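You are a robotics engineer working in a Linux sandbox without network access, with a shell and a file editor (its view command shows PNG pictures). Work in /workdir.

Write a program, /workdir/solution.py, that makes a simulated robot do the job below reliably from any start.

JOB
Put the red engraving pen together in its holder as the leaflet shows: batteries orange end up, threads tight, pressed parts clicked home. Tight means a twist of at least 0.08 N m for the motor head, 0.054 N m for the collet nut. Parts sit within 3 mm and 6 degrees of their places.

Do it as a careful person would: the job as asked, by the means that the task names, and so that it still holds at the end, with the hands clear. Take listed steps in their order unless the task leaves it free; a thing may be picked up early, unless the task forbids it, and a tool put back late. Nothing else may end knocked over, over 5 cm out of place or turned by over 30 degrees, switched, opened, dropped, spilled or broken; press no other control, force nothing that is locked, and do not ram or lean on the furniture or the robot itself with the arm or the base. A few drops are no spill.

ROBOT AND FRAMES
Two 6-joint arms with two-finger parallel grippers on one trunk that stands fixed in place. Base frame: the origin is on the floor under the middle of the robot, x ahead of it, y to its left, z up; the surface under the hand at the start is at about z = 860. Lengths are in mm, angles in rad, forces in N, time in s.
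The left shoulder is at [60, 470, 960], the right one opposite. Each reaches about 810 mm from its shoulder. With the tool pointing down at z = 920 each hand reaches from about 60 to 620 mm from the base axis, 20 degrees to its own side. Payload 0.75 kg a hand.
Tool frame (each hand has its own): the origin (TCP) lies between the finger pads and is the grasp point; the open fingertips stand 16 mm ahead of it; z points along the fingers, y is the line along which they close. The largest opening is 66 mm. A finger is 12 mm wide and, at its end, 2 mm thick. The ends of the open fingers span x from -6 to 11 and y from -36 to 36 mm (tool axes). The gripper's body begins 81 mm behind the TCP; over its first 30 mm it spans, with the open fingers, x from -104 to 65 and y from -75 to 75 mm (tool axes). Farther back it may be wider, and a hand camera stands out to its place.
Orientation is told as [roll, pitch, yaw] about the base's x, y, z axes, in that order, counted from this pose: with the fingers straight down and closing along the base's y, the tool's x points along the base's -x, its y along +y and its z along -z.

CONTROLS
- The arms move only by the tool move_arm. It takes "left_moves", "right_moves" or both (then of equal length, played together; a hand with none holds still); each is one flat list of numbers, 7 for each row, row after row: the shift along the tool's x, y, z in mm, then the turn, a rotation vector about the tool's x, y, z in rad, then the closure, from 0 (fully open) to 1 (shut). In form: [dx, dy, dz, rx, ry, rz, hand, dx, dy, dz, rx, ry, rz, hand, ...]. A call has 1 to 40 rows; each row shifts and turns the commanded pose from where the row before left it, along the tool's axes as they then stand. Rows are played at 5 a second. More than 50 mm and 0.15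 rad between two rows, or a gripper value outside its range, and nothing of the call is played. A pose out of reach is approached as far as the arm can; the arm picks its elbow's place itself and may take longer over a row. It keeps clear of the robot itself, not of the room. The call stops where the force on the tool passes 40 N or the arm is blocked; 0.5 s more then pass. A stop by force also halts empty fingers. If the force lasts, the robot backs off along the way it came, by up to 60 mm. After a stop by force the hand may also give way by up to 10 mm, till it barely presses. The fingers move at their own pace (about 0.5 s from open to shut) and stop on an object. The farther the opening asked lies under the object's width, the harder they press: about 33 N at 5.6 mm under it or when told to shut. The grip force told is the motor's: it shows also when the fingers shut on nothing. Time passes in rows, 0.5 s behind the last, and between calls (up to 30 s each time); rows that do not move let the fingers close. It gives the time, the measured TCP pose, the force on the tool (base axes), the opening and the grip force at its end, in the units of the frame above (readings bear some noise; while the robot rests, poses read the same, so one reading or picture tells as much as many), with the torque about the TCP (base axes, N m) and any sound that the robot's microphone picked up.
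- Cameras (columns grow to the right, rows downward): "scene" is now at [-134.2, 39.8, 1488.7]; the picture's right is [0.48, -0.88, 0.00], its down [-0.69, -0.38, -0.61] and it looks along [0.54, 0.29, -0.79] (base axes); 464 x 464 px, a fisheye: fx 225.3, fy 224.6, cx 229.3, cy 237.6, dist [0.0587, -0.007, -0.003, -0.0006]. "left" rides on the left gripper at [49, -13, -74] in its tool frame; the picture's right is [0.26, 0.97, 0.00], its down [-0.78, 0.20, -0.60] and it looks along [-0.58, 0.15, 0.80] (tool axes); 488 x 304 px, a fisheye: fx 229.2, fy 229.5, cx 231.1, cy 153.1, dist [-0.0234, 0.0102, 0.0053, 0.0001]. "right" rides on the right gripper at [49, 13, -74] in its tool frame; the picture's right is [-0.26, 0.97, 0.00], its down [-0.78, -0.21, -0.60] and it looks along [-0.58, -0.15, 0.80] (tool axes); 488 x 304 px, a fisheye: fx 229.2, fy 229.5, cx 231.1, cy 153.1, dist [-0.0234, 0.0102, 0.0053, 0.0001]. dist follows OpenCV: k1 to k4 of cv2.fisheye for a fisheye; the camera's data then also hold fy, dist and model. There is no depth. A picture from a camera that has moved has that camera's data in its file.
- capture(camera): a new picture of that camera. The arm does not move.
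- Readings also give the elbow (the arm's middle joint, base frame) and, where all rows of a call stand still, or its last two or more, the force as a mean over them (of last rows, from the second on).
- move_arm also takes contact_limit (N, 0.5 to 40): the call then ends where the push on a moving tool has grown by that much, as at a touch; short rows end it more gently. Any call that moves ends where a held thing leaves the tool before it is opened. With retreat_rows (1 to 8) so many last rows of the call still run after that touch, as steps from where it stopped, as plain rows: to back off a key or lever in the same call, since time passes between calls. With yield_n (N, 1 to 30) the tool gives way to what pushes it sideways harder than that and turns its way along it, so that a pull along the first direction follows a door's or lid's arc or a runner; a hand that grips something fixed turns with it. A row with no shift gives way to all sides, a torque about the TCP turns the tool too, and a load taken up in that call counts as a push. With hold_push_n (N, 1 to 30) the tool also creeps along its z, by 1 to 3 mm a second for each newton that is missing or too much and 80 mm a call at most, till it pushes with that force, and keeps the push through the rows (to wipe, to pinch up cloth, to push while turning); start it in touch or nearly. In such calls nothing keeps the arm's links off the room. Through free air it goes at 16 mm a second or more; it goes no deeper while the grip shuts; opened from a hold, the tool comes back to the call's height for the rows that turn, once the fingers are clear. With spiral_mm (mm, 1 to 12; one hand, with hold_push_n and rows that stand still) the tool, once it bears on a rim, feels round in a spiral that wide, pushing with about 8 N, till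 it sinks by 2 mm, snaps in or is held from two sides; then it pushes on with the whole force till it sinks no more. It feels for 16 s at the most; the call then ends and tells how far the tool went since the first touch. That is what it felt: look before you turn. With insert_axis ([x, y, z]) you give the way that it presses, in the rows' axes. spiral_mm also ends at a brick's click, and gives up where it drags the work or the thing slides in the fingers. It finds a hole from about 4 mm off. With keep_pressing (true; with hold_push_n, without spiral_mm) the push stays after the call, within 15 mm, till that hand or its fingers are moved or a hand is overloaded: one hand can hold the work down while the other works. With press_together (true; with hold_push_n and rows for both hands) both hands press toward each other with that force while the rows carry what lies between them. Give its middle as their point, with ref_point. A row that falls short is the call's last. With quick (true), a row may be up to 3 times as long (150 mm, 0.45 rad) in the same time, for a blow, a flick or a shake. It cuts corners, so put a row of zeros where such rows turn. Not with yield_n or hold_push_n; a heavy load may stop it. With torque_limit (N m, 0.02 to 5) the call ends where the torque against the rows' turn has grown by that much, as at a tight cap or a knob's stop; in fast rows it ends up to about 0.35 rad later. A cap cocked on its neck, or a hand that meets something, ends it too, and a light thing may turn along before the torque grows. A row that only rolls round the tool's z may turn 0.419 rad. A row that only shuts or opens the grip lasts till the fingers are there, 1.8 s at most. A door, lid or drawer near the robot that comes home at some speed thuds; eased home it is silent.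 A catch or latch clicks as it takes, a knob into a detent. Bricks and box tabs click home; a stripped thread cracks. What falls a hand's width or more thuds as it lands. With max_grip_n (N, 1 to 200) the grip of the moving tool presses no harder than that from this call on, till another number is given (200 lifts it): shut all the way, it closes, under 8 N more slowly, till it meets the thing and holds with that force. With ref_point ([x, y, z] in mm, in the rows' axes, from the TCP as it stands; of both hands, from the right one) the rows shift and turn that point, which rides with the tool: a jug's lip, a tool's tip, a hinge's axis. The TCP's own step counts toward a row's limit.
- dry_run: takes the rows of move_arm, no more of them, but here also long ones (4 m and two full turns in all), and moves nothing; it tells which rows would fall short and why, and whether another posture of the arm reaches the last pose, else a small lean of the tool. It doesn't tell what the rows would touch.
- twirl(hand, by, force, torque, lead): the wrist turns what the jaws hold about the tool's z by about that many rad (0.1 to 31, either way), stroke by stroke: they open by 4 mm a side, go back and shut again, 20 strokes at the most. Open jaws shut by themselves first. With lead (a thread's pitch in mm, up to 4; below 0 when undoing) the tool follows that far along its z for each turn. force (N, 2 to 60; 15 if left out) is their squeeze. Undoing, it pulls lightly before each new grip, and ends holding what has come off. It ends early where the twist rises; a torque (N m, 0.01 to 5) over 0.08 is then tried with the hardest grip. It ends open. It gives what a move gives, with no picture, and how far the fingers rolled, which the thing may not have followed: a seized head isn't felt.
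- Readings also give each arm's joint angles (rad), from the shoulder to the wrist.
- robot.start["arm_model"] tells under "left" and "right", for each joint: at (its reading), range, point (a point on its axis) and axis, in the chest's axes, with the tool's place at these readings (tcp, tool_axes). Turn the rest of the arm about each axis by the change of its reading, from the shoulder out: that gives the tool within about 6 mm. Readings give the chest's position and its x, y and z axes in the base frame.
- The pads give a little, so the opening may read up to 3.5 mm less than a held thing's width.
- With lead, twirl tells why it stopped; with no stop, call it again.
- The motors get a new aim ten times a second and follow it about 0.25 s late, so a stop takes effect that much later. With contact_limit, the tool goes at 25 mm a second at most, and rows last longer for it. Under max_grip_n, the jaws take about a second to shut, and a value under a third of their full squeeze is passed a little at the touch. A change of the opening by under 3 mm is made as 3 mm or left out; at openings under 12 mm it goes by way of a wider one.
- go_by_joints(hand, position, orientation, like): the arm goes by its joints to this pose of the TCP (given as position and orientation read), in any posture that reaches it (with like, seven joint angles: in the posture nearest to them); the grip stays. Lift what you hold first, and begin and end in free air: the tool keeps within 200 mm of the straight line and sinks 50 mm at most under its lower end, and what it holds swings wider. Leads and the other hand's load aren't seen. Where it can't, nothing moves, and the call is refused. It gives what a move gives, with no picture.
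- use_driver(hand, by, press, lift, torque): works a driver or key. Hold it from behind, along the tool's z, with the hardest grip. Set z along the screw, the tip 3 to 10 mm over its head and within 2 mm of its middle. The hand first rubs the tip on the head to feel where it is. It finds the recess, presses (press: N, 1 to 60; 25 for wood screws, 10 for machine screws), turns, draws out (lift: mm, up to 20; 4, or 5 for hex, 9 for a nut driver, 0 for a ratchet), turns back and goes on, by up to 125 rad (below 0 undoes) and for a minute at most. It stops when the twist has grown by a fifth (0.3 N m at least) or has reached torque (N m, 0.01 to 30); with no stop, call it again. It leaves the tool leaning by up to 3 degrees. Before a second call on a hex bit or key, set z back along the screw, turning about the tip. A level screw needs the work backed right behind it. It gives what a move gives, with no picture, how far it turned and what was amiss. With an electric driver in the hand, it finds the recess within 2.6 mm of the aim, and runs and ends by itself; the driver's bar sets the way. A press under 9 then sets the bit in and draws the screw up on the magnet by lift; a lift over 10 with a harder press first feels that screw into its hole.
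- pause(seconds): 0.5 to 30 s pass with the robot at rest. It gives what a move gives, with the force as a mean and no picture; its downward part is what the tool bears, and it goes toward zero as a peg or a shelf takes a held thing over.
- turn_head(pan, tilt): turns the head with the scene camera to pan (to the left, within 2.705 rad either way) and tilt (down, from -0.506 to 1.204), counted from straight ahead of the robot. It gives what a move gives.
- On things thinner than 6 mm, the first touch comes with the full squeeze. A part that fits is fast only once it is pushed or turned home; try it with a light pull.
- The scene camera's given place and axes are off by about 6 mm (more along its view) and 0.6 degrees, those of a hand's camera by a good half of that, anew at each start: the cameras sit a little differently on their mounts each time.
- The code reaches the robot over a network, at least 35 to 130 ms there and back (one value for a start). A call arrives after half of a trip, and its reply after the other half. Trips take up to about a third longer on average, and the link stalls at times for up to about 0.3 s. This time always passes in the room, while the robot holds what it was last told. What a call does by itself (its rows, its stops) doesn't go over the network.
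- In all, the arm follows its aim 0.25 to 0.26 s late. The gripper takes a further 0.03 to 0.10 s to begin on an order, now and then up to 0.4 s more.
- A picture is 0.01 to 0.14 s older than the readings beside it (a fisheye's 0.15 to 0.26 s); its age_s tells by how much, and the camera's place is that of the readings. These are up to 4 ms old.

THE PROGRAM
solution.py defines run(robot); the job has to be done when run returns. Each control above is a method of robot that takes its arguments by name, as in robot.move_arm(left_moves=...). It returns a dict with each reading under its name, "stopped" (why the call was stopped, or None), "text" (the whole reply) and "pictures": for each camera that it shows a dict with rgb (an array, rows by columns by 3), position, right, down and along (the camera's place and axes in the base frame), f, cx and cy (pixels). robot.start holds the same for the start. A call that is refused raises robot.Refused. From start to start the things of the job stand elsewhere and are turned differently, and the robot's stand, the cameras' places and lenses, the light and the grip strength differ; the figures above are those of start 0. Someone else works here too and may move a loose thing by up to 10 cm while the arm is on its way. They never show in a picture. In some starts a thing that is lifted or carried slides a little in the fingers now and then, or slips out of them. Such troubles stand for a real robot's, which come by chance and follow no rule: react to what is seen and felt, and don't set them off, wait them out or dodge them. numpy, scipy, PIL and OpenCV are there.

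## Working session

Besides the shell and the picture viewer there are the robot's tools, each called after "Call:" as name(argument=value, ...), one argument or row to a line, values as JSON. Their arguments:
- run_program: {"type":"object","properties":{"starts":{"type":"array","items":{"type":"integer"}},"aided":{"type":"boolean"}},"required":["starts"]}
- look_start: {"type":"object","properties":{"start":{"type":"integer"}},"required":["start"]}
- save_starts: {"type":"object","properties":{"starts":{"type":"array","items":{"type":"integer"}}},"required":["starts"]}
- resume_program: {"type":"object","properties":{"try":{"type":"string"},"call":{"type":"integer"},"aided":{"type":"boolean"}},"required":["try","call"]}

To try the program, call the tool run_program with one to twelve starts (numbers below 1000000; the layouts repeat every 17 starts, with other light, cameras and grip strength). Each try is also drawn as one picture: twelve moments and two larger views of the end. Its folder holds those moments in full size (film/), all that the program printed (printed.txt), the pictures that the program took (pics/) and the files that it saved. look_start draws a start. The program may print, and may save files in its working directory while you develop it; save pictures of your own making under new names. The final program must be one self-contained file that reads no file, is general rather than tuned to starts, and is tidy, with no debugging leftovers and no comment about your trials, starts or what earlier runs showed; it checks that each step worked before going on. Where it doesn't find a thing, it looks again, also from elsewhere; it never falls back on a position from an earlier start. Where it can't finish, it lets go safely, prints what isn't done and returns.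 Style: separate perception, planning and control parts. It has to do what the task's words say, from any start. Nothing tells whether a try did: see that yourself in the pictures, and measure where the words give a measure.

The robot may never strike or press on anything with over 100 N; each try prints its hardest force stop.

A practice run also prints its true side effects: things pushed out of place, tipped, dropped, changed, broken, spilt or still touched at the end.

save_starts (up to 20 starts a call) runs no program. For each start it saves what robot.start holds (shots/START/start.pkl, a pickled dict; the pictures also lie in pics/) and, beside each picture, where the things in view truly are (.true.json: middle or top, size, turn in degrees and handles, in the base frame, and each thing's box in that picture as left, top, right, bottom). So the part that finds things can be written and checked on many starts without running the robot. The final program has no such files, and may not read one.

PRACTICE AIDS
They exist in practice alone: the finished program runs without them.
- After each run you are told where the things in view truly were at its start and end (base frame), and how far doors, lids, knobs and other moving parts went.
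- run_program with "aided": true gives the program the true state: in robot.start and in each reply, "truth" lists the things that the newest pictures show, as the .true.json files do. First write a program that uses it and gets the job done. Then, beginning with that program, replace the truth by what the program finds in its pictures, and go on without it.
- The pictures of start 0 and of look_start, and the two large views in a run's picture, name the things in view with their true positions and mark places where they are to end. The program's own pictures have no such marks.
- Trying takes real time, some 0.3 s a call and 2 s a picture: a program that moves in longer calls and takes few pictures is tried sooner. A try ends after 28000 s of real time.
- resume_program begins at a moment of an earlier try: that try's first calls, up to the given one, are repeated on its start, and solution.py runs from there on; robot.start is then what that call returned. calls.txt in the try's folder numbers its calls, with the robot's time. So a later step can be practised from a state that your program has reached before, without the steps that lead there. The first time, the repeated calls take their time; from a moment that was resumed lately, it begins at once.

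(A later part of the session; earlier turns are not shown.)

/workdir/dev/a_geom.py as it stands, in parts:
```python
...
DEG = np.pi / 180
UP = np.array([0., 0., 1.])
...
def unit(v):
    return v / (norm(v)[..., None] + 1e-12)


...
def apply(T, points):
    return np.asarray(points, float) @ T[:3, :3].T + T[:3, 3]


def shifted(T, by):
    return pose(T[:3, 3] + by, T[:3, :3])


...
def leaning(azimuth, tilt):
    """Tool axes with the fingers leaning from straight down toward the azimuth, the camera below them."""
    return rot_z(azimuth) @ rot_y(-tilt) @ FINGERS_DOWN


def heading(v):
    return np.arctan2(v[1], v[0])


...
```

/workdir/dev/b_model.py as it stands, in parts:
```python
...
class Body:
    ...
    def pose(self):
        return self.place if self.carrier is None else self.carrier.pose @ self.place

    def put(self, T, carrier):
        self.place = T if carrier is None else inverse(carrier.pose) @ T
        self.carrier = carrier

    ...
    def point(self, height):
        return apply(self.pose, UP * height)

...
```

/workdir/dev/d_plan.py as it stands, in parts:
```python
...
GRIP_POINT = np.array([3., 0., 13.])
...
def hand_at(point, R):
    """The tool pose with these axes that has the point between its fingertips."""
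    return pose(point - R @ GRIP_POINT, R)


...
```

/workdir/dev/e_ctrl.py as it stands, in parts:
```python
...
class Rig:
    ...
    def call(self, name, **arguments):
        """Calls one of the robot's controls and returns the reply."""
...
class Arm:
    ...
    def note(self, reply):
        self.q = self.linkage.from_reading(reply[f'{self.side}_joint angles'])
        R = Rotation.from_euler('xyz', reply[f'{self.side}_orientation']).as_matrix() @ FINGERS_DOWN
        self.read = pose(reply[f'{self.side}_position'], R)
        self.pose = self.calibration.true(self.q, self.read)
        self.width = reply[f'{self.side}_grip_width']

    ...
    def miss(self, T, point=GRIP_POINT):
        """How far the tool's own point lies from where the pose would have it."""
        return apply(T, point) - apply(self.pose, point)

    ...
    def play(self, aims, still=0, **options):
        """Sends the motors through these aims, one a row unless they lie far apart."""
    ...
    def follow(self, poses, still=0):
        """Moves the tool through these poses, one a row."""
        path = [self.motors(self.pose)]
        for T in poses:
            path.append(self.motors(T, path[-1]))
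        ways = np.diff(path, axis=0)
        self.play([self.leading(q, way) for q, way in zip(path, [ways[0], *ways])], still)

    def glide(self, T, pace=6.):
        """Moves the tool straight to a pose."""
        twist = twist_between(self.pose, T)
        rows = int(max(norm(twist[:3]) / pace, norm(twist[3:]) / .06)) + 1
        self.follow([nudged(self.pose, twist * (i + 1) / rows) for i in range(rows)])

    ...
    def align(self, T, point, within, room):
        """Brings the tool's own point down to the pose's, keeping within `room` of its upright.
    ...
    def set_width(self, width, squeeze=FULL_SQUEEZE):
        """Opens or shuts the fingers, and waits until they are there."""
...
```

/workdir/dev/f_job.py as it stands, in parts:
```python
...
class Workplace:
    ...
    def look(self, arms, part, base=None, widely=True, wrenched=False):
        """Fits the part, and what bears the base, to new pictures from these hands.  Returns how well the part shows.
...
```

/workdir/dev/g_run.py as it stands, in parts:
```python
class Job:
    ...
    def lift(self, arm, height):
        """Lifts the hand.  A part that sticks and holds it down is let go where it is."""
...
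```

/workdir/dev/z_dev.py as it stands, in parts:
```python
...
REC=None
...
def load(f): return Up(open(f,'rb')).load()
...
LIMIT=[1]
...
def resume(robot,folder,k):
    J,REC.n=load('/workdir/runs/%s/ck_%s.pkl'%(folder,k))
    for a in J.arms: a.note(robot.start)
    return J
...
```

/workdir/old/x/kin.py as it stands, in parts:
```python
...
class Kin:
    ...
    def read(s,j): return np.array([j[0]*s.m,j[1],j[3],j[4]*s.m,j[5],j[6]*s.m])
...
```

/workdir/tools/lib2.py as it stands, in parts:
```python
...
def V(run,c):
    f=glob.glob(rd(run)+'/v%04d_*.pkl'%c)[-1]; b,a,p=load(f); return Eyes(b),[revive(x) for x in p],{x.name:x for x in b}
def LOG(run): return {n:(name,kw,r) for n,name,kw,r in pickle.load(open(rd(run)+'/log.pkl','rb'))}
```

```bash
cd /workdir; ./pr 66_150 400 | head -90; ls runs/066_start150/pics | head -40
```

```text
567-569 rise STUCK
the left hand is held down
[(568, 'move_arm', [331.8, -51.0, 909.8], [1.1, -3.5, -11.8]), (569, 'move_arm', [333.2, -51.8, 909.8], [-1.9, 2.2, 0.6]), (570, 'move_arm', [333.2, -51.8, 909.7], [1.2, 0.2, 0.2]), (571, 'move_arm', [332.7, -51.7, 909.4], [0.6, -1.2, -1.7])]
571-573 look burr 0.39 l:0.33/0.39[1.8 -0.6 0.6] mv0.8/0.3
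== STEP 6 burr call 576 t=840 real 10
576-576 grasp left t42 h-50 part-tilt 45
580-582 look burr 0.43 l:0.42/0.43[2.3 0.2 -0.9] mv0.8/0.5
583-584 align [-0.3 -0.4 -0.1]
584-585 sink [-0. -0.9 -0.6]
585-586 set_width width 1.0
586-588 look burr 0.40 l:0.42/0.40[0. -0.2 0.2] mv0.4/0.1
588-590 rise STUCK
 TROUBLE 592 take the left hand is held down
Trouble with the burr: the left hand is held down.
595-595 grasp right t44 h13 part-tilt 45
605-607 look burr 0.49 r:0.31/0.49[1.4 -1.7 -0.8] mv1.1/0.8
608-609 align [0.3 0.5 0.5]
609-610 sink [0.2 0. -0.4]
610-611 set_width width 1.0
611-613 look burr 0.48 r:0.24/0.48[1. 0.5 0.1] mv0.8/0.3
613-615 rise STUCK
 TROUBLE 617 take the right hand is held down
Trouble with the burr: the right hand is held down.
620-620 grasp left t43 h-9 part-tilt 45
632-634 look burr 0.44 l:0.45/0.44[2.9 -0. -0.1] mv1.6/0.4
635-638 align [-0.2 0.1 1.3]
638-639 sink [-0.2 -0.9 -0.4]
639-640 set_width width 1.0
640-642 look burr 0.49 l:0.42/0.49[1.3 -0.6 -0.4] mv0.9/0.3
642-644 rise STUCK
 TROUBLE 646 take the left hand is held down
Trouble with the burr: the left hand is held down.
649-649 grasp right t42 h-39 part-tilt 45
660-662 look burr 0.47 r:0.28/0.47[3.4 1.8 0.8] mv0.9/1.1
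663-666 align [0.2 0.1 0.1]
666-669 sink [0.9 1.2 6. ]
670-670 align [-0.2 0.3 0.5]
670-672 sink [-0.3 -0.3 -3.8]
673-675 align [0. 0.3 -0.6]
675-677 sink [-0. -0.3 -0.6]
677-678 set_width width 1.1
678-680 look burr 0.43 r:0.34/0.43[3.3 -0.7 -0.6] mv0.5/0.5
680-682 rise STUCK
 TROUBLE 684 take the right hand is held down
Trouble with the burr: the right hand is held down.
687-687 grasp right t36 h73 part-tilt 35
700-702 look burr 0.33 r:0.15/0.33[0. -1.1 -1.5] mv13.0/5.2
 TROUBLE 702 approach something seems to have been moved
Trouble with the burr: something seems to have been moved.
Traceback (most recent call last):
 File "solution.py", line 2256, in run
 try: main(REC)
 ~~~~^^^^^
 File "solution.py", line 2283, in main
 J.do(STEPS[6])
 ~~~~^^^^^^^^^^
 File "solution.py", line 2198, in g
 try: r=f(*a,**k)
 ~^^^^^^^^
 File "solution.py", line 1882, in do
 self.recover(part, step, base, isinstance(trouble, BadGrip))
 ~~~~~~~~~~~~^^^^^^^^^^^^^^^^^^^^^^^^^^^^^^^^^^^^^^^^^^^^^^^^
 File "solution.py", line 2197, in g
 state=before(*a,**k) if before else None; n0=REC.n if REC else 0; t0=time.process_time()
 ~~~~~~^^^^^^^^
 File "solution.py", line 2248, in _rec
 if LIMIT[0]<0: raise RuntimeError('too many troubles')
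 ^^^^^^^^^^^^^^^^^^^^^^^^^^^^^^^^^^^^^^^
RuntimeError: too many troubles

END calls 702 t=1010 real 167
 
619_left.json
619_left.png
625_left.json
625_left.png
635_left.json
635_left.png
641_left.json
641_left.png
660_right.json
660_right.png
666_right.json
666_right.png
688_left.json
688_left.png
696_left.json
696_left.png
717_right.json
717_right.png
735_right.json
735_right.png
758_right.json
758_right.png
```

```bash
cd /workdir; python tools/vv.py 66_150 573,582,607,634,662 2>&1 | tail -3; cat tools/vv.py
```

```text
"""vv.py RUN CALL[,CALL..] [half-size px] [scale] : crops about the named part, plain and with overlay"""
exec(open('/workdir/tools/lib2.py').read())
run=sys.argv[1]; d=glob.glob('/workdir/runs/%03d_%s'%(int(run.split('_')[0]),'start'+run.split('_')[1] if '_' in run else '*'))[0]
half=int(sys.argv[3]) if len(sys.argv)>3 else 60; sc=int(sys.argv[4]) if len(sys.argv)>4 else 3; ims=[]
for c in sys.argv[2].split(','):
    f=glob.glob(d+'/v%04d_*.pkl'%int(c))[-1]; b,a,P=load(f); E=Eyes(b); key=f.split('_')[-1][:-4]
    if len(sys.argv)>5: key=sys.argv[5]
    part=[x for x in b if x.name.startswith(key)]
    for p in P:
        revive(p); o=overlay(E,p,sc)[::-1,::-1]; raw=cv2.resize(np.ascontiguousarray(p.rgb[:,:,::-1]),None,fx=sc,fy=sc,interpolation=cv2.INTER_CUBIC)
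        u=p.project(part[0].middle) if part else p.centre
        for im in (raw,o):
            M=np.float32([[1,0,half*sc-u[0]*sc],[0,1,half*sc-u[1]*sc]]); ims.append(cv2.warpAffine(np.ascontiguousarray(im),M,(2*half*sc,2*half*sc))[::-1,::-1])
grid(ims,min(len(ims),4))
```

View /workdir/tmp/a.png

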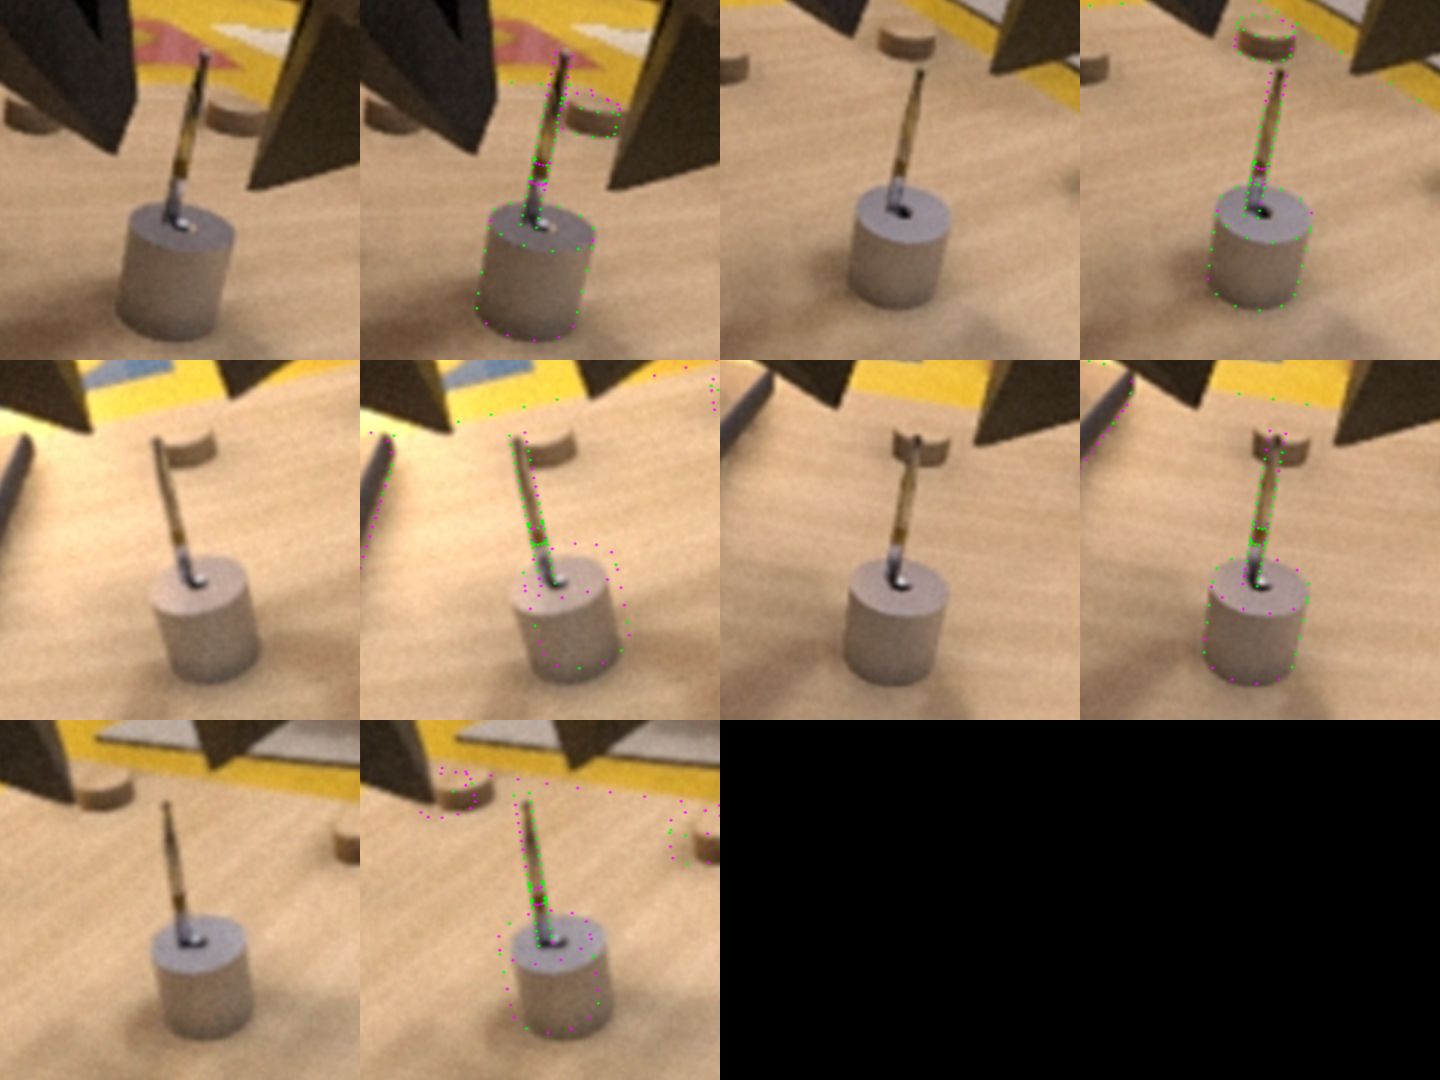

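```bash
cd /workdir; cat > dev/x36.py <<'E'
def main(robot):
    J=resume(robot,'065_start150',6); LIMIT[0]=4
    b,_,pics=load('/workdir/runs/065_start150/v0567_burr.pkl'); old=pics[0].arm; arm=J.arms[0]
    arm.aim,arm.closure,arm.bias=old.aim,1,old.bias; arm.calibration=old.calibration; arm.note(robot.start); REC.n=567
    J.arms[1].aim=old.partner.aim
    part=J.place.things['burr']; part.put([x for x in b if x.name=='burr'][0].pose,arm)
    start=arm.pose
    d=(apply(J.place.board.pose,part.nest)-part.point(0))*[1,1,0]; print('d',d, d@arm.pose[:3,:3])
    for k in (1,2,3,4.5):
        arm.glide(shifted(start,k*d),1.)
        r=REC.log[-1][3]; print(k,r['left_position'],r['left_contact_force'])
        J.place.look([arm],part)
        print('d',(apply(J.place.board.pose,part.nest)-part.point(0)))
    try: J.lift(arm,50)
    except Trouble as e: print(e)
E
./mk x36
```

```text
(no output)
```

Call:
resume_program(
  try="065_start150",
  call=567,
)

```text
start 150: the program ran to its end; ended at 848 s after 16 calls; force stops 0; side effects: none; picture: runs/067_start150/film.png
truly, at the start (base frame, mm): battery barrel middle [433.0, 134.0, 917.0], turned -90.0 degrees; battery middle [433.0, 189.0, 891.0], turned -90.0 degrees; battery middle [378.0, 189.0, 891.0], turned -90.0 degrees; rubber grip sleeve middle [316.0, -91.0, 883.0], turned 90.0 degrees; motor head middle [430.0, -52.0, 902.0], turned -90.0 degrees; nose ring middle [325.0, 95.0, 873.0], turned -90.0 degrees; collet nut middle [321.0, 152.0, 877.0], turned -90.0 degrees; clear guard cap middle [302.0, -131.0, 879.0], turned -97.0 degrees; pen parts board middle [385.0, 40.0, 872.0], turned -90.0 degrees; assembly holder middle [405.0, 40.0, 890.0], turned -90.0 degrees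; polishing cloth middle [385.0, 346.0, 861.0], its own corners [[286.0, 453.0, 861.0], [275.0, 259.0, 861.0], [472.0, 246.0, 862.0], [483.0, 440.0, 862.0]], 100% lying open; engraving pen leaflet middle [387.0, -384.0, 993.0], turned -90.0 degrees; heart stencil middle [580.0, -135.0, 860.0], turned -94.0 degrees; diamond stencil middle [585.0, 0.0, 860.0], turned -88.0 degrees; leaf stencil middle [580.0, 135.0, 860.0], turned -92.0 degrees; top left drawer unit drawer middle [503.0, 135.0, 744.0], slid to 0.0 (shut 0.0, open 475.0)
truly, at the end (base frame, mm): battery barrel middle [406.0, 36.0, 929.0], turned -92.0 degrees; rubber grip sleeve middle [406.0, 35.0, 997.0], turned 83.0 degrees; motor head middle [406.0, 36.0, 1000.0], turned -54.0 degrees; nose ring middle [406.0, 36.0, 1016.0], turned -85.0 degrees; yellow-banded burr middle [347.0, -55.0, 893.0], turned -91.0 degrees; clear guard cap middle [300.0, -136.0, 878.0], turned 177.0 degrees; assembly holder middle [406.0, 36.0, 890.0], turned -90.0 degrees; pen parts board middle [386.0, 36.0, 872.0], turned -90.0 degrees; engraving pen leaflet middle [387.0, -384.0, 993.0], turned -90.0 degrees; diamond stencil middle [585.0, 0.0, 860.0], turned -88.0 degrees; heart stencil middle [580.0, -135.0, 860.0], turned -94.0 degrees; top left drawer unit drawer middle [503.0, 135.0, 744.0], slid to 0.0 (shut 0.0, open 475.0); leaf stencil middle [580.0, 135.0, 860.0], turned -92.0 degrees; second left drawer unit drawer middle [503.0, 135.0, 608.0], slid to 0.0 (shut 0.0, open 475.0); polishing cloth middle [385.0, 346.0, 861.0], its own corners [[286.0, 453.0, 861.0], [275.0, 259.0, 861.0], [472.0, 246.0, 862.0], [483.0, 440.0, 862.0]], 100% lying open; air plant middle [741.0, -1.0, 1011.0], turned -90.0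 degrees
truly, parts that move: top left drawer unit drawer slides from 0 (shut) to 475 (open) mm: 0 at the start, 0 to 0 on the way, 0 at the end; second left drawer unit drawer slides from 0 (shut) to 475 (open) mm: 0 at the start, 0 to 0 on the way, 0 at the end
```

```bash
cd /workdir; ./pr 67_150 400 | head -40; python tools/vv.py 67_150 570,573,576,579 30 6
```

```text
d [-0.7 -1.8 -0. ] [-0.5 -1.8 0.4]
1 [335.9, -53.5, 909.5] [-2.7, 8.3, 2.0]
568-570 look burr 0.42 l:0.39/0.42[-0.1 0.3 0.2] mv0.5/0.8
d [-0.9 -1.9 -1. ]
2 [336.9, -54.6, 909.7] [-3.9, 12.8, 5.6]
571-573 look burr 0.47 l:0.40/0.47[-0.4 0.8 -0.4] mv0.1/0.1
d [-1.4 -1.7 -0.7]
3 [338.1, -56.4, 909.6] [-5.0, 11.7, 4.2]
574-576 look burr 0.43 l:0.36/0.43[-0.7 1.4 -0.2] mv0.2/0.2
d [-2. -1.3 -0.4]
4.5 [339.3, -59.0, 909.3] [-4.2, 13.5, 3.3]
577-579 look burr 0.51 l:0.35/0.51[-0.7 2.2 0.1] mv0.3/0.4
d [-2.3 -1. -0.1]
579-581 rise STUCK
the left hand is held down
END calls 583 t=848 real 35
 
```

View /workdir/tmp/a.png

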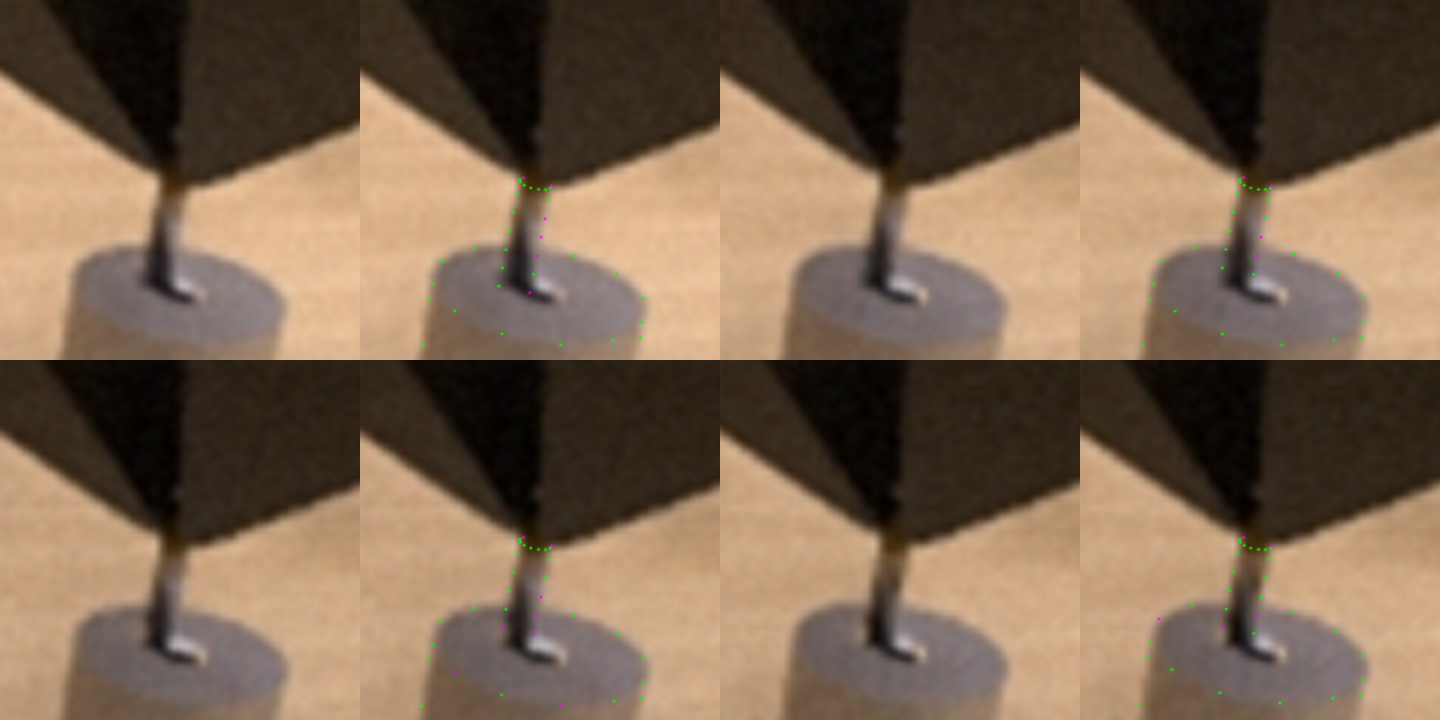

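```bash
cd /workdir; cat > tmp/t53.py <<'E'
exec(open('tools/lib2.py').read())
import re
np.set_printoptions(precision=2,suppress=True)
for d in sorted(sum([glob.glob('runs/%s_start*'%r) for r in sys.argv[1:]],[])):
    run=d[5:8]+'_'+d.split('start')[1]
    txt=open(d+'/printed.txt').read()
    if 'STEP 6' not in txt: continue
    sec=txt.split('STEP 6')[1].split('STEP 7')[0]
    cs=[int(x) for x in re.findall(r'-(\d+) look burr',sec)[:2]]
    L=LOG(run)
    eyes,pics,B=V(run,cs[0]); p=pics[0]; a=p.arm; h=a.side; burr=B['burr']; board=B['board']
    y=p.base[:3,1]; nest=apply(board.pose,burr.nest)
    n=max(k for k in range(cs[0],cs[1]) if L[k][0]=='move_arm')
    a.note(L[n-1][2]); before=apply(a.pose,GRIP_POINT); tilt=a.pose[2,1]/DEG
    a.note(L[n+1][2]); after=apply(a.pose,GRIP_POINT)
    e2,p2,B2=V(run,cs[1]); seen=apply(p2[0].base,GRIP_POINT)
    print(run,h[0],'burr-nest y %.2f (grip ht %.2f)'%((burr.point(0)-nest)@y,(burr.point(27)-nest)@y),'tool-nest y before %.2f after %.2f seen %.2f'%((before-nest)@y,(after-nest)@y,(seen-nest)@y),'tilt %.1f -> %.1f'%(tilt,p2[0].base[2,1]/DEG),'dF %.1f'%((np.array(L[n+1][2][h+'_contact_force'])-L[n-1][2][h+'_contact_force'])@y))
E
OMP_NUM_THREADS=1 python tmp/t53.py 061 063 064 065
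```

```text
Traceback (most recent call last):
  File "/workdir/tmp/t53.py", line 12, in <module>
    y=p.base[:3,1]; nest=apply(board.pose,burr.nest)
                                          ^^^^^^^^^
AttributeError: 'Part' object has no attribute 'nest'
```

```bash
cd /workdir; sed -i 's/apply(board.pose,burr.nest)/apply(board.pose,np.array(Part("burr").nest))/' tmp/t53.py; OMP_NUM_THREADS=1 python tmp/t53.py 061 063 064 065
```

```text
061_112 l burr-nest y 0.15 (grip ht 0.59) tool-nest y before 0.50 after 0.68 seen 0.58 tilt -0.3 -> -0.5 dF 1.3
061_113 l burr-nest y 0.42 (grip ht 0.35) tool-nest y before -0.46 after 0.03 seen 0.05 tilt -0.1 -> 0.3 dF 1.7
061_114 l burr-nest y 0.28 (grip ht 0.33) tool-nest y before -0.10 after -0.16 seen 0.09 tilt -0.1 -> -0.2 dF 2.3
061_115 l burr-nest y 0.35 (grip ht 0.43) tool-nest y before 0.25 after 0.19 seen 0.02 tilt -0.1 -> -0.1 dF 0.3
061_116 l burr-nest y 0.19 (grip ht 0.48) tool-nest y before 0.50 after 0.26 seen 0.16 tilt -0.3 -> -0.4 dF 0.0
061_117 l burr-nest y -0.14 (grip ht -0.04) tool-nest y before -0.95 after -0.25 seen 0.01 tilt -0.3 -> -0.4 dF 1.1
061_118 l burr-nest y 0.42 (grip ht 0.45) tool-nest y before 0.06 after -0.31 seen 0.06 tilt -0.1 -> -0.4 dF -0.3
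061_119 l burr-nest y -0.03 (grip ht -0.03) tool-nest y before -0.03 after -0.09 seen -0.23 tilt -0.2 -> -0.1 dF -1.0
061_120 l burr-nest y 0.46 (grip ht 0.38) tool-nest y before 1.40 after 0.20 seen 0.24 tilt -0.2 -> -0.3 dF 0.2
061_121 l burr-nest y 0.44 (grip ht 0.71) tool-nest y before 0.83 after 0.40 seen 0.49 tilt -0.6 -> -0.6 dF 0.5
061_122 l burr-nest y 0.31 (grip ht 0.46) tool-nest y before 1.03 after 0.05 seen 0.25 tilt -0.4 -> -0.4 dF -0.5
061_123 l burr-nest y 0.33 (grip ht 0.61) tool-nest y before 0.56 after 0.39 seen 0.50 tilt -0.3 -> -0.3 dF 0.6
063_124 r burr-nest y 0.03 (grip ht 0.21) tool-nest y before 0.28 after -0.04 seen 0.24 tilt -0.1 -> -0.1 dF -2.8
063_125 l burr-nest y 0.38 (grip ht 0.59) tool-nest y before -0.36 after -0.13 seen -0.00 tilt -0.8 -> -0.7 dF 2.6
063_127 r burr-nest y 0.03 (grip ht 0.41) tool-nest y before 0.15 after 0.28 seen 0.34 tilt -0.7 -> -0.9 dF 1.1
063_128 r burr-nest y 0.15 (grip ht 0.41) tool-nest y before 0.81 after 0.53 seen 0.52 tilt -0.8 -> -1.2 dF -0.4
063_129 l burr-nest y 0.49 (grip ht 0.48) tool-nest y before -0.37 after 0.03 seen -0.11 tilt -0.0 -> 0.3 dF 1.6
064_130 l burr-nest y 0.33 (grip ht 0.44) tool-nest y before 0.73 after 0.27 seen 0.35 tilt -0.2 -> -0.3 dF -0.6
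064_131 l burr-nest y 0.33 (grip ht 0.21) tool-nest y before 0.30 after 0.08 seen 0.07 tilt -0.5 -> -0.4 dF 1.9
064_132 l burr-nest y 0.44 (grip ht 0.44) tool-nest y before 1.14 after 0.26 seen 0.29 tilt -0.2 -> -0.2 dF 1.2
064_133 l burr-nest y 0.22 (grip ht 0.39) tool-nest y before 0.48 after 0.10 seen -0.01 tilt -0.3 -> -0.0 dF 1.0
064_134 l burr-nest y 0.39 (grip ht 0.53) tool-nest y before 0.10 after 0.20 seen 0.07 tilt -0.5 -> -0.6 dF -1.0
064_135 l burr-nest y 0.36 (grip ht 0.33) tool-nest y before -0.07 after -0.07 seen 0.21 tilt -0.3 -> -0.3 dF 1.8
064_136 l burr-nest y 0.45 (grip ht 0.33) tool-nest y before 0.48 after 0.05 seen 0.05 tilt 0.3 -> 0.6 dF 1.2
064_137 l burr-nest y 0.25 (grip ht 0.36) tool-nest y before -0.05 after -0.00 seen 0.31 tilt -0.4 -> -0.4 dF 3.0
064_138 l burr-nest y 0.38 (grip ht 0.49) tool-nest y before 1.09 after 0.23 seen 0.39 tilt -0.6 -> -0.8 dF 0.9
064_139 l burr-nest y 0.46 (grip ht 0.69) tool-nest y before -0.15 after 0.36 seen 0.34 tilt -0.3 -> -0.5 dF -0.1
064_140 l burr-nest y 0.34 (grip ht 0.49) tool-nest y before 0.61 after 0.08 seen 0.29 tilt -0.6 -> -0.4 dF 2.9
064_141 r burr-nest y -0.33 (grip ht -0.28) tool-nest y before -0.65 after -0.47 seen -1.45 tilt 0.1 -> 0.0 dF 1.9
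065_132 l burr-nest y 0.32 (grip ht 0.29) tool-nest y before 0.14 after 0.09 seen 0.17 tilt -0.3 -> -0.3 dF 4.3
065_142 l burr-nest y 0.28 (grip ht 0.16) tool-nest y before 0.11 after 0.13 seen -0.02 tilt -0.4 -> -0.5 dF 1.2
065_143 l burr-nest y 0.08 (grip ht 0.19) tool-nest y before 0.62 after 0.31 seen 0.60 tilt -0.2 -> -0.4 dF 0.8
065_144 r burr-nest y 0.15 (grip ht 0.18) tool-nest y before 0.34 after 0.20 seen 0.18 tilt 0.0 -> -0.1 dF -0.1
065_145 r burr-nest y 0.04 (grip ht 0.07) tool-nest y before -0.48 after -0.24 seen -0.21 tilt -0.1 -> 0.1 dF -1.1
065_146 l burr-nest y 0.25 (grip ht 0.33) tool-nest y before 0.65 after 0.14 seen 0.29 tilt -0.2 -> -0.2 dF 1.9
065_147 l burr-nest y 0.41 (grip ht 0.51) tool-nest y before 1.02 after 0.67 seen 0.50 tilt -0.2 -> 0.0 dF 0.6
065_148 l burr-nest y 0.25 (grip ht 0.25) tool-nest y before 0.78 after 0.09 seen 0.55 tilt -0.0 -> -0.1 dF 1.5
065_149 l burr-nest y 0.37 (grip ht 0.34) tool-nest y before 0.28 after -0.03 seen -0.10 tilt -0.4 -> -0.2 dF -0.7
065_150 l burr-nest y 0.49 (grip ht 0.57) tool-nest y before 0.87 after 1.23 seen 1.19 tilt -0.4 -> 0.1 dF 3.0
065_151 l burr-nest y 0.31 (grip ht 0.48) tool-nest y before 0.04 after -0.07 seen 0.10 tilt -0.6 -> -0.7 dF 0.3
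065_152 l burr-nest y 0.78 (grip ht 0.91) tool-nest y before 0.19 after 0.40 seen 0.51 tilt -0.3 -> -0.4 dF 1.2
```

```bash
cd /workdir; cat > dev/x37.py <<'E'
METHOD='plain'; OFFS=(0,.5,-.5,.8,-.8,1.1,-1.1,1.4,-1.4,1.7,-1.7,2,-2,2.5,-2.5)
def main(robot):
    J=resume(robot,'065_start150',6); LIMIT[0]=4
    b,_,pics=load('/workdir/runs/065_start150/v0562_burr.pkl'); old=pics[0].arm; arm=J.arms[0]
    arm.aim,arm.closure,arm.bias=old.aim,old.closure,old.bias; arm.calibration=old.calibration; arm.note(robot.start); REC.n=562
    J.arms[1].aim=old.partner.aim
    part=J.place.things['burr']; R=arm.pose[:3,:3]; y=R[:,1]; nest=apply(J.place.board.pose,np.add(part.nest,UP*27)); home=part.place
    R=leaning(heading(R[:,2]),45*DEG); y=R[:,1]
    for e in OFFS:
        T=hand_at(nest+y*(e+.15),R)
        arm.align(T,GRIP_POINT,.2,5); part.place=home; J.place.look([arm],part)
        e0=(apply(arm.pose,GRIP_POINT)-nest)@y; eb=(apply(arm.pose,GRIP_POINT)-part.point(27))@y; w=[]; c=REC.clock
        if METHOD=='plain': arm.set_width(0)
        if METHOD=='slow':
            arm.set_width(0,4); w.append((arm.width,REC.log[-1][3]['left_grip_force'])); arm.play([],1,max_grip_n=200)
        if METHOD=='stage':
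            for x in (8,4.4,1.2,0): arm.set_width(x); w.append((arm.width,REC.log[-1][3]['left_grip_force']))
        w.append((arm.width,REC.log[-1][3]['left_grip_force'],round(REC.clock-c,1)))
        e1=(apply(arm.pose,GRIP_POINT)-nest)@y; start=arm.pose
        arm.glide(shifted(start,UP*6),2); up=-arm.miss(start)[2]; F=REC.log[-1][3]['left_contact_force'][2]
        arm.glide(start,2); arm.set_width(20)
        print('EXP e %.1f nest %.2f burr %.2f after %.2f up %.1f F %.1f'%(e,e0,eb,e1,up,F),w)
        if up<2 and F<-7: break
E
./mk x37
```

```text
(no output)
```

Call:
resume_program(
  try="065_start150",
  call=562,
)

```text
start 150: the program ran to its end; ended at 1161 s after 184 calls; force stops 0; side effects: none; picture: runs/068_start150/film.png
truly, at the start (base frame, mm): battery barrel middle [433.0, 134.0, 917.0], turned -90.0 degrees; battery middle [433.0, 189.0, 891.0], turned -90.0 degrees; battery middle [378.0, 189.0, 891.0], turned -90.0 degrees; rubber grip sleeve middle [316.0, -91.0, 883.0], turned 90.0 degrees; motor head middle [430.0, -52.0, 902.0], turned -90.0 degrees; nose ring middle [325.0, 95.0, 873.0], turned -90.0 degrees; collet nut middle [321.0, 152.0, 877.0], turned -90.0 degrees; clear guard cap middle [302.0, -131.0, 879.0], turned -97.0 degrees; pen parts board middle [385.0, 40.0, 872.0], turned -90.0 degrees; assembly holder middle [405.0, 40.0, 890.0], turned -90.0 degrees; polishing cloth middle [385.0, 346.0, 861.0], its own corners [[286.0, 453.0, 861.0], [275.0, 259.0, 861.0], [472.0, 246.0, 862.0], [483.0, 440.0, 862.0]], 100% lying open; engraving pen leaflet middle [387.0, -384.0, 993.0], turned -90.0 degrees; heart stencil middle [580.0, -135.0, 860.0], turned -94.0 degrees; diamond stencil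 middle [585.0, 0.0, 860.0], turned -88.0 degrees; leaf stencil middle [580.0, 135.0, 860.0], turned -92.0 degrees; top left drawer unit drawer middle [503.0, 135.0, 744.0], slid to 0.0 (shut 0.0, open 475.0)
truly, at the end (base frame, mm): battery barrel middle [405.0, 40.0, 929.0], turned -92.0 degrees; rubber grip sleeve middle [406.0, 40.0, 997.0], turned 83.0 degrees; motor head middle [405.0, 40.0, 1000.0], turned -54.0 degrees; nose ring middle [406.0, 40.0, 1016.0], turned -85.0 degrees; yellow-banded burr middle [346.0, -52.0, 893.0], turned -96.0 degrees; clear guard cap middle [299.0, -131.0, 878.0], turned 176.0 degrees; assembly holder middle [405.0, 40.0, 890.0], turned -90.0 degrees; pen parts board middle [385.0, 40.0, 872.0], turned -90.0 degrees; engraving pen leaflet middle [387.0, -384.0, 993.0], turned -90.0 degrees; diamond stencil middle [585.0, 0.0, 860.0], turned -88.0 degrees; heart stencil middle [580.0, -135.0, 860.0], turned -94.0 degrees; top left drawer unit drawer middle [503.0, 135.0, 744.0], slid to 0.0 (shut 0.0, open 475.0); leaf stencil middle [580.0, 135.0, 860.0], turned -92.0 degrees; star stencil middle [585.0, -270.0, 860.0], turned -87.0 degrees; second left drawer unit drawer middle [503.0, 135.0, 608.0], slid to 0.0 (shut 0.0, open 475.0); polishing cloth middle [385.0, 346.0, 861.0], its own corners [[286.0, 453.0, 861.0], [275.0, 259.0, 861.0], [472.0, 246.0, 862.0], [483.0, 440.0, 862.0]], 100% lying open
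truly, parts that move: top left drawer unit drawer slides from 0 (shut) to 475 (open) mm: 0 at the start, 0 to 0 on the way, 0 at the end; second left drawer unit drawer slides from 0 (shut) to 475 (open) mm: 0 at the start, 0 to 0 on the way, 0 at the end
```

```bash
cd /workdir; ./pr 68_150 400 | grep -v "^[0-9]*-[0-9]* \(align\|set_w\)" | head -60
```

```text
570-572 look burr 0.47 l:0.40/0.47[-0.3 -0. 0. ] mv0.9/0.3
EXP e 0.0 nest 0.87 burr 0.35 after -0.16 up 5.9 F -5.4 [(1.0, 30.0, 1.6)]
584-586 look burr 0.36 l:0.38/0.36[0.1 0.2 -0.2] mv0.9/0.0
EXP e 0.5 nest 2.29 burr 2.08 after 0.40 up 5.5 F -4.1 [(1.0, 30.2, 1.5)]
597-599 look burr 0.45 l:0.39/0.45[-0.4 -0.1 -0.6] mv0.5/0.3
EXP e -0.5 nest -0.85 burr -1.17 after -0.24 up 6.2 F -5.5 [(1.0, 30.0, 1.6)]
611-613 look burr 0.43 l:0.39/0.43[-0.1 0.1 -0.5] mv0.5/0.0
EXP e 0.8 nest -0.19 burr -0.49 after 0.07 up 6.2 F -4.0 [(1.0, 30.7, 1.6)]
624-626 look burr 0.42 l:0.39/0.42[-0.1 0.2 -0.4] mv0.7/0.1
EXP e -0.8 nest -0.36 burr -0.52 after -0.16 up 7.5 F -4.0 [(1.0, 30.2, 1.6)]
635-637 look burr 0.42 l:0.40/0.42[-0.2 -0.1 -0.1] mv0.5/0.1
EXP e 1.1 nest 1.06 burr 0.92 after 0.47 up 5.0 F -5.3 [(1.0, 30.0, 1.5)]
646-648 look burr 0.46 l:0.40/0.46[-0.2 0.1 -0.3] mv0.7/0.3
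EXP e -1.1 nest -0.91 burr -1.17 after -0.11 up 6.1 F -5.7 [(1.0, 30.0, 1.5)]
655-657 look burr 0.43 l:0.39/0.43[-0.1 0.1 -0.3] mv0.4/0.3
EXP e 1.4 nest 1.83 burr 1.65 after 0.46 up 5.3 F -4.4 [(1.0, 29.9, 1.5)]
669-671 look burr 0.48 l:0.40/0.48[-0.4 -0.2 -0.4] mv0.4/0.3
EXP e -1.4 nest -1.07 burr -1.37 after 0.00 up 4.8 F -4.7 [(1.0, 30.0, 1.6)]
678-680 look burr 0.44 l:0.38/0.44[-0.1 0.2 -0.3] mv0.5/0.1
EXP e 1.7 nest 1.90 burr 1.69 after 0.20 up 5.2 F -5.0 [(1.0, 30.2, 1.6)]
690-692 look burr 0.43 l:0.40/0.43[-0.1 -0. -0.6] mv0.8/0.2
EXP e -1.7 nest -1.47 burr -1.50 after 0.21 up 5.6 F -5.3 [(1.0, 29.7, 1.6)]
704-706 look burr 0.40 l:0.38/0.40[-0.2 0.1 -0.4] mv0.7/0.1
EXP e 2.0 nest 0.90 burr 1.08 after 0.62 up 4.6 F -5.5 [(1.0, 30.4, 1.6)]
712-714 look burr 0.46 l:0.39/0.46[-0.2 0.1 -0.6] mv0.5/0.1
EXP e -2.0 nest -2.01 burr -1.94 after -0.68 up 6.1 F -4.4 [(1.0, 30.2, 1.5)]
726-728 look burr 0.40 l:0.39/0.40[0.1 0.5 -0.3] mv0.4/0.6
EXP e 2.5 nest 3.90 burr 3.68 after 1.48 up 5.2 F -3.8 [(1.0, 30.4, 1.5)]
740-742 look burr 0.42 l:0.38/0.42[-0.8 -1.2 -0.4] mv0.5/0.2
EXP e -2.5 nest -3.01 burr -2.94 after -0.73 up 4.4 F -4.6 [(1.0, 30.3, 1.6)]
END calls 746 t=1161 real 326
 
```

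```bash
cd /workdir; cat > dev/x38.py <<'E'
METHOD='plain'; N=30; SEED=1
def main(robot):
    J=resume(robot,'065_start150',6); LIMIT[0]=4; rng=np.random.default_rng(SEED)
    b,_,pics=load('/workdir/runs/065_start150/v0562_burr.pkl'); old=pics[0].arm; arm=J.arms[0]
    arm.aim,arm.closure,arm.bias=old.aim,old.closure,old.bias; arm.calibration=old.calibration; arm.note(robot.start); REC.n=562
    J.arms[1].aim=old.partner.aim
    part=J.place.things['burr']; R=arm.pose[:3,:3]; nest=apply(J.place.board.pose,np.add(part.nest,UP*27)); home=part.place
    R=leaning(heading(R[:,2]),45*DEG); y=R[:,1]; fw=unit(R[:,2]*[1,1,0]); AX=np.array([y,fw,UP])
    for n in range(N):
        log=[]
        for k in range(8):
            T=hand_at(nest+y*(rng.uniform(-1,1)+.15)+fw*rng.uniform(-1,1)+UP*rng.uniform(-.7,.7),R)
            arm.follow([shifted(T,UP*h) for h in (4,8,4,2,0)])
            e0=AX@(apply(arm.pose,GRIP_POINT)-nest)
            if METHOD=='plain': arm.set_width(0)
            e1=AX@(apply(arm.pose,GRIP_POINT)-nest); log.append('%s>%.1f'%(e0,e1[0])); w=arm.width
            if k==7:
                start=arm.pose; arm.glide(shifted(start,UP*6),2); up=-arm.miss(start)[2]; F=REC.log[-1][3]['left_contact_force'][2]; arm.glide(start,2)
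            arm.set_width(20)
        print('EXP',n,'w %.1f up %.1f F %.1f'%(w,up,F),*log)
        if up<2 or w<.6: break
    J.place.look([arm],part)
E
./mk x38
```

```text
(no output)
```

Call:
resume_program(
  try="065_start150",
  call=562,
)

```text
start 150: the program ran to its end; ended at 1108 s after 210 calls; force stops 0; side effects: none; picture: runs/069_start150/film.png
truly, at the start (base frame, mm): battery barrel middle [433.0, 134.0, 917.0], turned -90.0 degrees; battery middle [433.0, 189.0, 891.0], turned -90.0 degrees; battery middle [378.0, 189.0, 891.0], turned -90.0 degrees; rubber grip sleeve middle [316.0, -91.0, 883.0], turned 90.0 degrees; motor head middle [430.0, -52.0, 902.0], turned -90.0 degrees; nose ring middle [325.0, 95.0, 873.0], turned -90.0 degrees; collet nut middle [321.0, 152.0, 877.0], turned -90.0 degrees; clear guard cap middle [302.0, -131.0, 879.0], turned -97.0 degrees; pen parts board middle [385.0, 40.0, 872.0], turned -90.0 degrees; assembly holder middle [405.0, 40.0, 890.0], turned -90.0 degrees; polishing cloth middle [385.0, 346.0, 861.0], its own corners [[286.0, 453.0, 861.0], [275.0, 259.0, 861.0], [472.0, 246.0, 862.0], [483.0, 440.0, 862.0]], 100% lying open; engraving pen leaflet middle [387.0, -384.0, 993.0], turned -90.0 degrees; heart stencil middle [580.0, -135.0, 860.0], turned -94.0 degrees; diamond stencil middle [585.0, 0.0, 860.0], turned -88.0 degrees; leaf stencil middle [580.0, 135.0, 860.0], turned -92.0 degrees; top left drawer unit drawer middle [503.0, 135.0, 744.0], slid to 0.0 (shut 0.0, open 475.0)
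truly, at the end (base frame, mm): battery barrel middle [409.0, 35.0, 929.0], turned -91.0 degrees; rubber grip sleeve middle [409.0, 35.0, 997.0], turned 84.0 degrees; motor head middle [409.0, 35.0, 1000.0], turned -53.0 degrees; nose ring middle [409.0, 35.0, 1016.0], turned -84.0 degrees; yellow-banded burr middle [366.0, -80.0, 870.0], turned -133.0 degrees; clear guard cap middle [306.0, -138.0, 878.0], turned 177.0 degrees; assembly holder middle [409.0, 35.0, 890.0], turned -89.0 degrees; pen parts board middle [389.0, 34.0, 872.0], turned -89.0 degrees; engraving pen leaflet middle [387.0, -384.0, 993.0], turned -90.0 degrees; heart stencil middle [580.0, -135.0, 860.0], turned -94.0 degrees; diamond stencil middle [585.0, 0.0, 860.0], turned -88.0 degrees; top left drawer unit drawer middle [503.0, 135.0, 744.0], slid to 0.0 (shut 0.0, open 475.0); leaf stencil middle [580.0, 135.0, 860.0], turned -92.0 degrees; star stencil middle [585.0, -270.0, 860.0], turned -87.0 degrees; second left drawer unit drawer middle [503.0, 135.0, 608.0], slid to 0.0 (shut 0.0, open 475.0); air plant middle [741.0, -1.0, 1011.0], turned -90.0 degrees
truly, parts that move: top left drawer unit drawer slides from 0 (shut) to 475 (open) mm: 0 at the start, 0 to 0 on the way, 0 at the end; second left drawer unit drawer slides from 0 (shut) to 475 (open) mm: 0 at the start, 0 to 0 on the way, 0 at the end
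```

```bash
cd /workdir; ./pr 69_150 400 | grep -v "^[0-9]*-[0-9]* \(align\|set_w\)" | head -60
```

```text
EXP 0 w 1.0 up 5.5 F -5.0 [-0.6 -0.3 -0.7]>-0.0 [2.1 -2.3 -1. ]>0.4 [0.5 -1.5 -2.3]>0.1 [-0.1 -0.3 -2.3]>0.1 [0.3 0.8 -1.7]>-0.0 [0.7 -0.1 -0.3]>0.3 [-0.1 0.2 0. ]>-0.2 [-0.3 -0.8 -0.4]>-0.1
EXP 1 w 1.0 up 3.0 F -5.3 [0.5 1. -0.5]>0.2 [1.7 0.7 0. ]>0.1 [0.6 -0.2 -0.1]>0.3 [0.8 0.8 -0.5]>0.3 [0.7 1.4 0.4]>0.1 [0. 2.2 -0.4]>0.1 [1.1 1. 0.9]>0.3 [0.3 1.9 -0.2]>0.2
EXP 2 w 1.0 up 2.6 F -4.7 [0.3 3.1 -3.1]>0.2 [0.1 0.6 -1. ]>-0.0 [0.7 1.2 1. ]>0.4 [-0.6 2.7 0. ]>0.1 [-0.1 0.9 -0.3]>0.1 [0.6 1.9 -0.9]>0.3 [0.2 3.2 -0.5]>0.2 [1. 1.7 -0.6]>0.1
EXP 3 w 1.0 up 2.6 F -4.5 [0.2 2.7 -2. ]>0.0 [-0.2 3.9 -0.8]>0.1 [-1. 3.9 -0.8]>0.0 [0.1 3.8 -0.5]>-0.0 [1.3 2.3 -0.8]>0.2 [0.3 2.9 -2.8]>-0.2 [0.5 2.2 -1.1]>0.3 [-0.3 3.3 -0.4]>0.0
EXP 4 w 1.0 up 4.0 F -5.2 [-0.7 4.9 -0.9]>0.3 [1.1 4.1 -0.2]>0.1 [-0.2 4.4 -1.2]>-0.1 [-0.7 3.9 -1.6]>-0.2 [-0.1 4.1 -2.1]>-0.1 [-2. 5.5 -0.2]>-0.5 [0.1 5. -1.6]>-0.5 [-0.3 5.3 -1.1]>-0.4
EXP 5 w 1.0 up 8.0 F -4.2 [0.8 5.6 -0.9]>0.0 [-0.2 4.7 -0.9]>-0.2 [-0. 4.9 -1.2]>-0.1 [-1.1 4.3 -1.7]>-0.5 [-1.4 6. -0.3]>-0.7 [-0.6 5.9 -1.3]>-0.3 [-1.2 5.8 -2.4]>-0.5 [-0. 6.4 -2.5]>-0.3
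EXP 6 w 1.0 up 11.5 F -2.7 [-0.4 6.7 -2.5]>-0.3 [0.2 7.1 -1.4]>-0.3 [1. 6.4 -1.1]>-0.3 [-0.5 5.6 -0. ]>-0.5 [-0.8 6.4 -0.9]>-0.6 [-1.5 6.1 -0.1]>-0.7 [-0.7 7.2 0.8]>-0.9 [-2.5 6.5 0. ]>-1.2
EXP 7 w 0.0 up 14.4 F -2.7 [-1.7 8.6 0.1]>-0.9 [-0.7 8.3 -0.1]>-0.2 [-1.1 7.5 -1. ]>-1.5 [-0.8 7.9 -1.9]>-2.5 [-1.4 7.4 -0.4]>-1.6 [-0.4 7. -0.6]>-1.4 [-1.9 7.8 0.5]>-1.9 [-2.6 8.5 0.5]>-2.8
770-772 look burr 0.13 l:0.16/0.13[-3.6 -2.1 -2.6] mv4.6/6.7
END calls 772 t=1107 real 217
 
```

```bash
cd /workdir; cat > dev/x39.py <<'E'
METHOD='plain'; WAIT=1.3
def main(robot):
    J=resume(robot,'065_start150',6)
    b,_,pics=load('/workdir/runs/065_start150/v0567_burr.pkl'); old=pics[0].arm; arm=J.arms[0]
    arm.aim,arm.closure,arm.bias=old.aim,1-20/66,old.bias; arm.calibration=old.calibration; arm.note(robot.start); REC.n=564
    part=J.place.things['burr']; R=arm.pose[:3,:3]; nest=apply(J.place.board.pose,np.add(part.nest,UP*27))
    y=R[:,1]; fw=unit(R[:,2]*[1,1,0]); AX=np.array([y,fw,UP]); w=[]
    def note(): w.append('%s w%.1f F%.0f'%(AX@(apply(arm.pose,GRIP_POINT)-nest),arm.width,REC.log[-1][3]['left_grip_force']))
    J.place.rig.call('pause',seconds=WAIT); note()
    if METHOD=='plain': arm.set_width(0); note()
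    if METHOD=='slow': arm.set_width(0,4); note(); arm.play([],1,max_grip_n=200); note()
    if METHOD=='stage':
        for x in (8,4.4,1.2,0): arm.set_width(x); note()
    J.place.look([arm],part)
    start=arm.pose; arm.glide(shifted(start,UP*8),2); up=-arm.miss(start)[2]; F=REC.log[-1][3]['left_contact_force'][2]
    print('EXP',METHOD,WAIT,'up %.1f F %.1f'%(up,F),*w)
E
./mk x39
```

```text
(no output)
```

Call:
resume_program(
  try="065_start150",
  call=564,
)

```text
start 150: the program ran to its end; ended at 833 s after 5 calls; force stops 0; side effects: ek tip is still touched; picture: runs/070_start150/film.png
truly, at the start (base frame, mm): battery barrel middle [433.0, 134.0, 917.0], turned -90.0 degrees; battery middle [433.0, 189.0, 891.0], turned -90.0 degrees; battery middle [378.0, 189.0, 891.0], turned -90.0 degrees; rubber grip sleeve middle [316.0, -91.0, 883.0], turned 90.0 degrees; motor head middle [430.0, -52.0, 902.0], turned -90.0 degrees; nose ring middle [325.0, 95.0, 873.0], turned -90.0 degrees; collet nut middle [321.0, 152.0, 877.0], turned -90.0 degrees; clear guard cap middle [302.0, -131.0, 879.0], turned -97.0 degrees; pen parts board middle [385.0, 40.0, 872.0], turned -90.0 degrees; assembly holder middle [405.0, 40.0, 890.0], turned -90.0 degrees; polishing cloth middle [385.0, 346.0, 861.0], its own corners [[286.0, 453.0, 861.0], [275.0, 259.0, 861.0], [472.0, 246.0, 862.0], [483.0, 440.0, 862.0]], 100% lying open; engraving pen leaflet middle [387.0, -384.0, 993.0], turned -90.0 degrees; heart stencil middle [580.0, -135.0, 860.0], turned -94.0 degrees; diamond stencil middle [585.0, 0.0, 860.0], turned -88.0 degrees; leaf stencil middle [580.0, 135.0, 860.0], turned -92.0 degrees; top left drawer unit drawer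 middle [503.0, 135.0, 744.0], slid to 0.0 (shut 0.0, open 475.0)
truly, at the end (base frame, mm): battery barrel middle [405.0, 40.0, 929.0], turned -92.0 degrees; rubber grip sleeve middle [405.0, 39.0, 997.0], turned 83.0 degrees; motor head middle [405.0, 40.0, 1000.0], turned -54.0 degrees; nose ring middle [405.0, 40.0, 1016.0], turned -85.0 degrees; yellow-banded burr middle [345.0, -52.0, 899.0], turned -90.0 degrees; clear guard cap middle [299.0, -131.0, 878.0], turned 176.0 degrees; assembly holder middle [405.0, 40.0, 890.0], turned -90.0 degrees; pen parts board middle [385.0, 40.0, 872.0], turned -90.0 degrees; engraving pen leaflet middle [387.0, -384.0, 993.0], turned -90.0 degrees; diamond stencil middle [585.0, 0.0, 860.0], turned -88.0 degrees; heart stencil middle [580.0, -135.0, 860.0], turned -94.0 degrees; top left drawer unit drawer middle [503.0, 135.0, 744.0], slid to 0.0 (shut 0.0, open 475.0); leaf stencil middle [580.0, 135.0, 860.0], turned -92.0 degrees; second left drawer unit drawer middle [503.0, 135.0, 608.0], slid to 0.0 (shut 0.0, open 475.0); polishing cloth middle [385.0, 346.0, 861.0], its own corners [[286.0, 453.0, 861.0], [275.0, 259.0, 861.0], [472.0, 246.0, 862.0], [483.0, 440.0, 862.0]], 100% lying open; air plant middle [741.0, -1.0, 1011.0], turned -90.0 degrees
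truly, parts that move: top left drawer unit drawer slides from 0 (shut) to 475 (open) mm: 0 at the start, 0 to 0 on the way, 0 at the end; second left drawer unit drawer slides from 0 (shut) to 475 (open) mm: 0 at the start, 0 to 0 on the way, 0 at the end
```

```bash
cd /workdir; ./pr 70_150 400 | grep -v "^[0-9]*-[0-9]* \(align\|set_w\)" | head -60
```

```text
566-568 look burr 0.49 l:0.39/0.49[-0.1 -0.1 0. ] mv0.9/0.0
EXP plain 1.3 up 6.1 F -5.8 [1.1 -0.1 -0.4] w20.3 F0 [0.6 -0.4 -0.6] w1.0 F30
END calls 569 t=833 real 7
 
```

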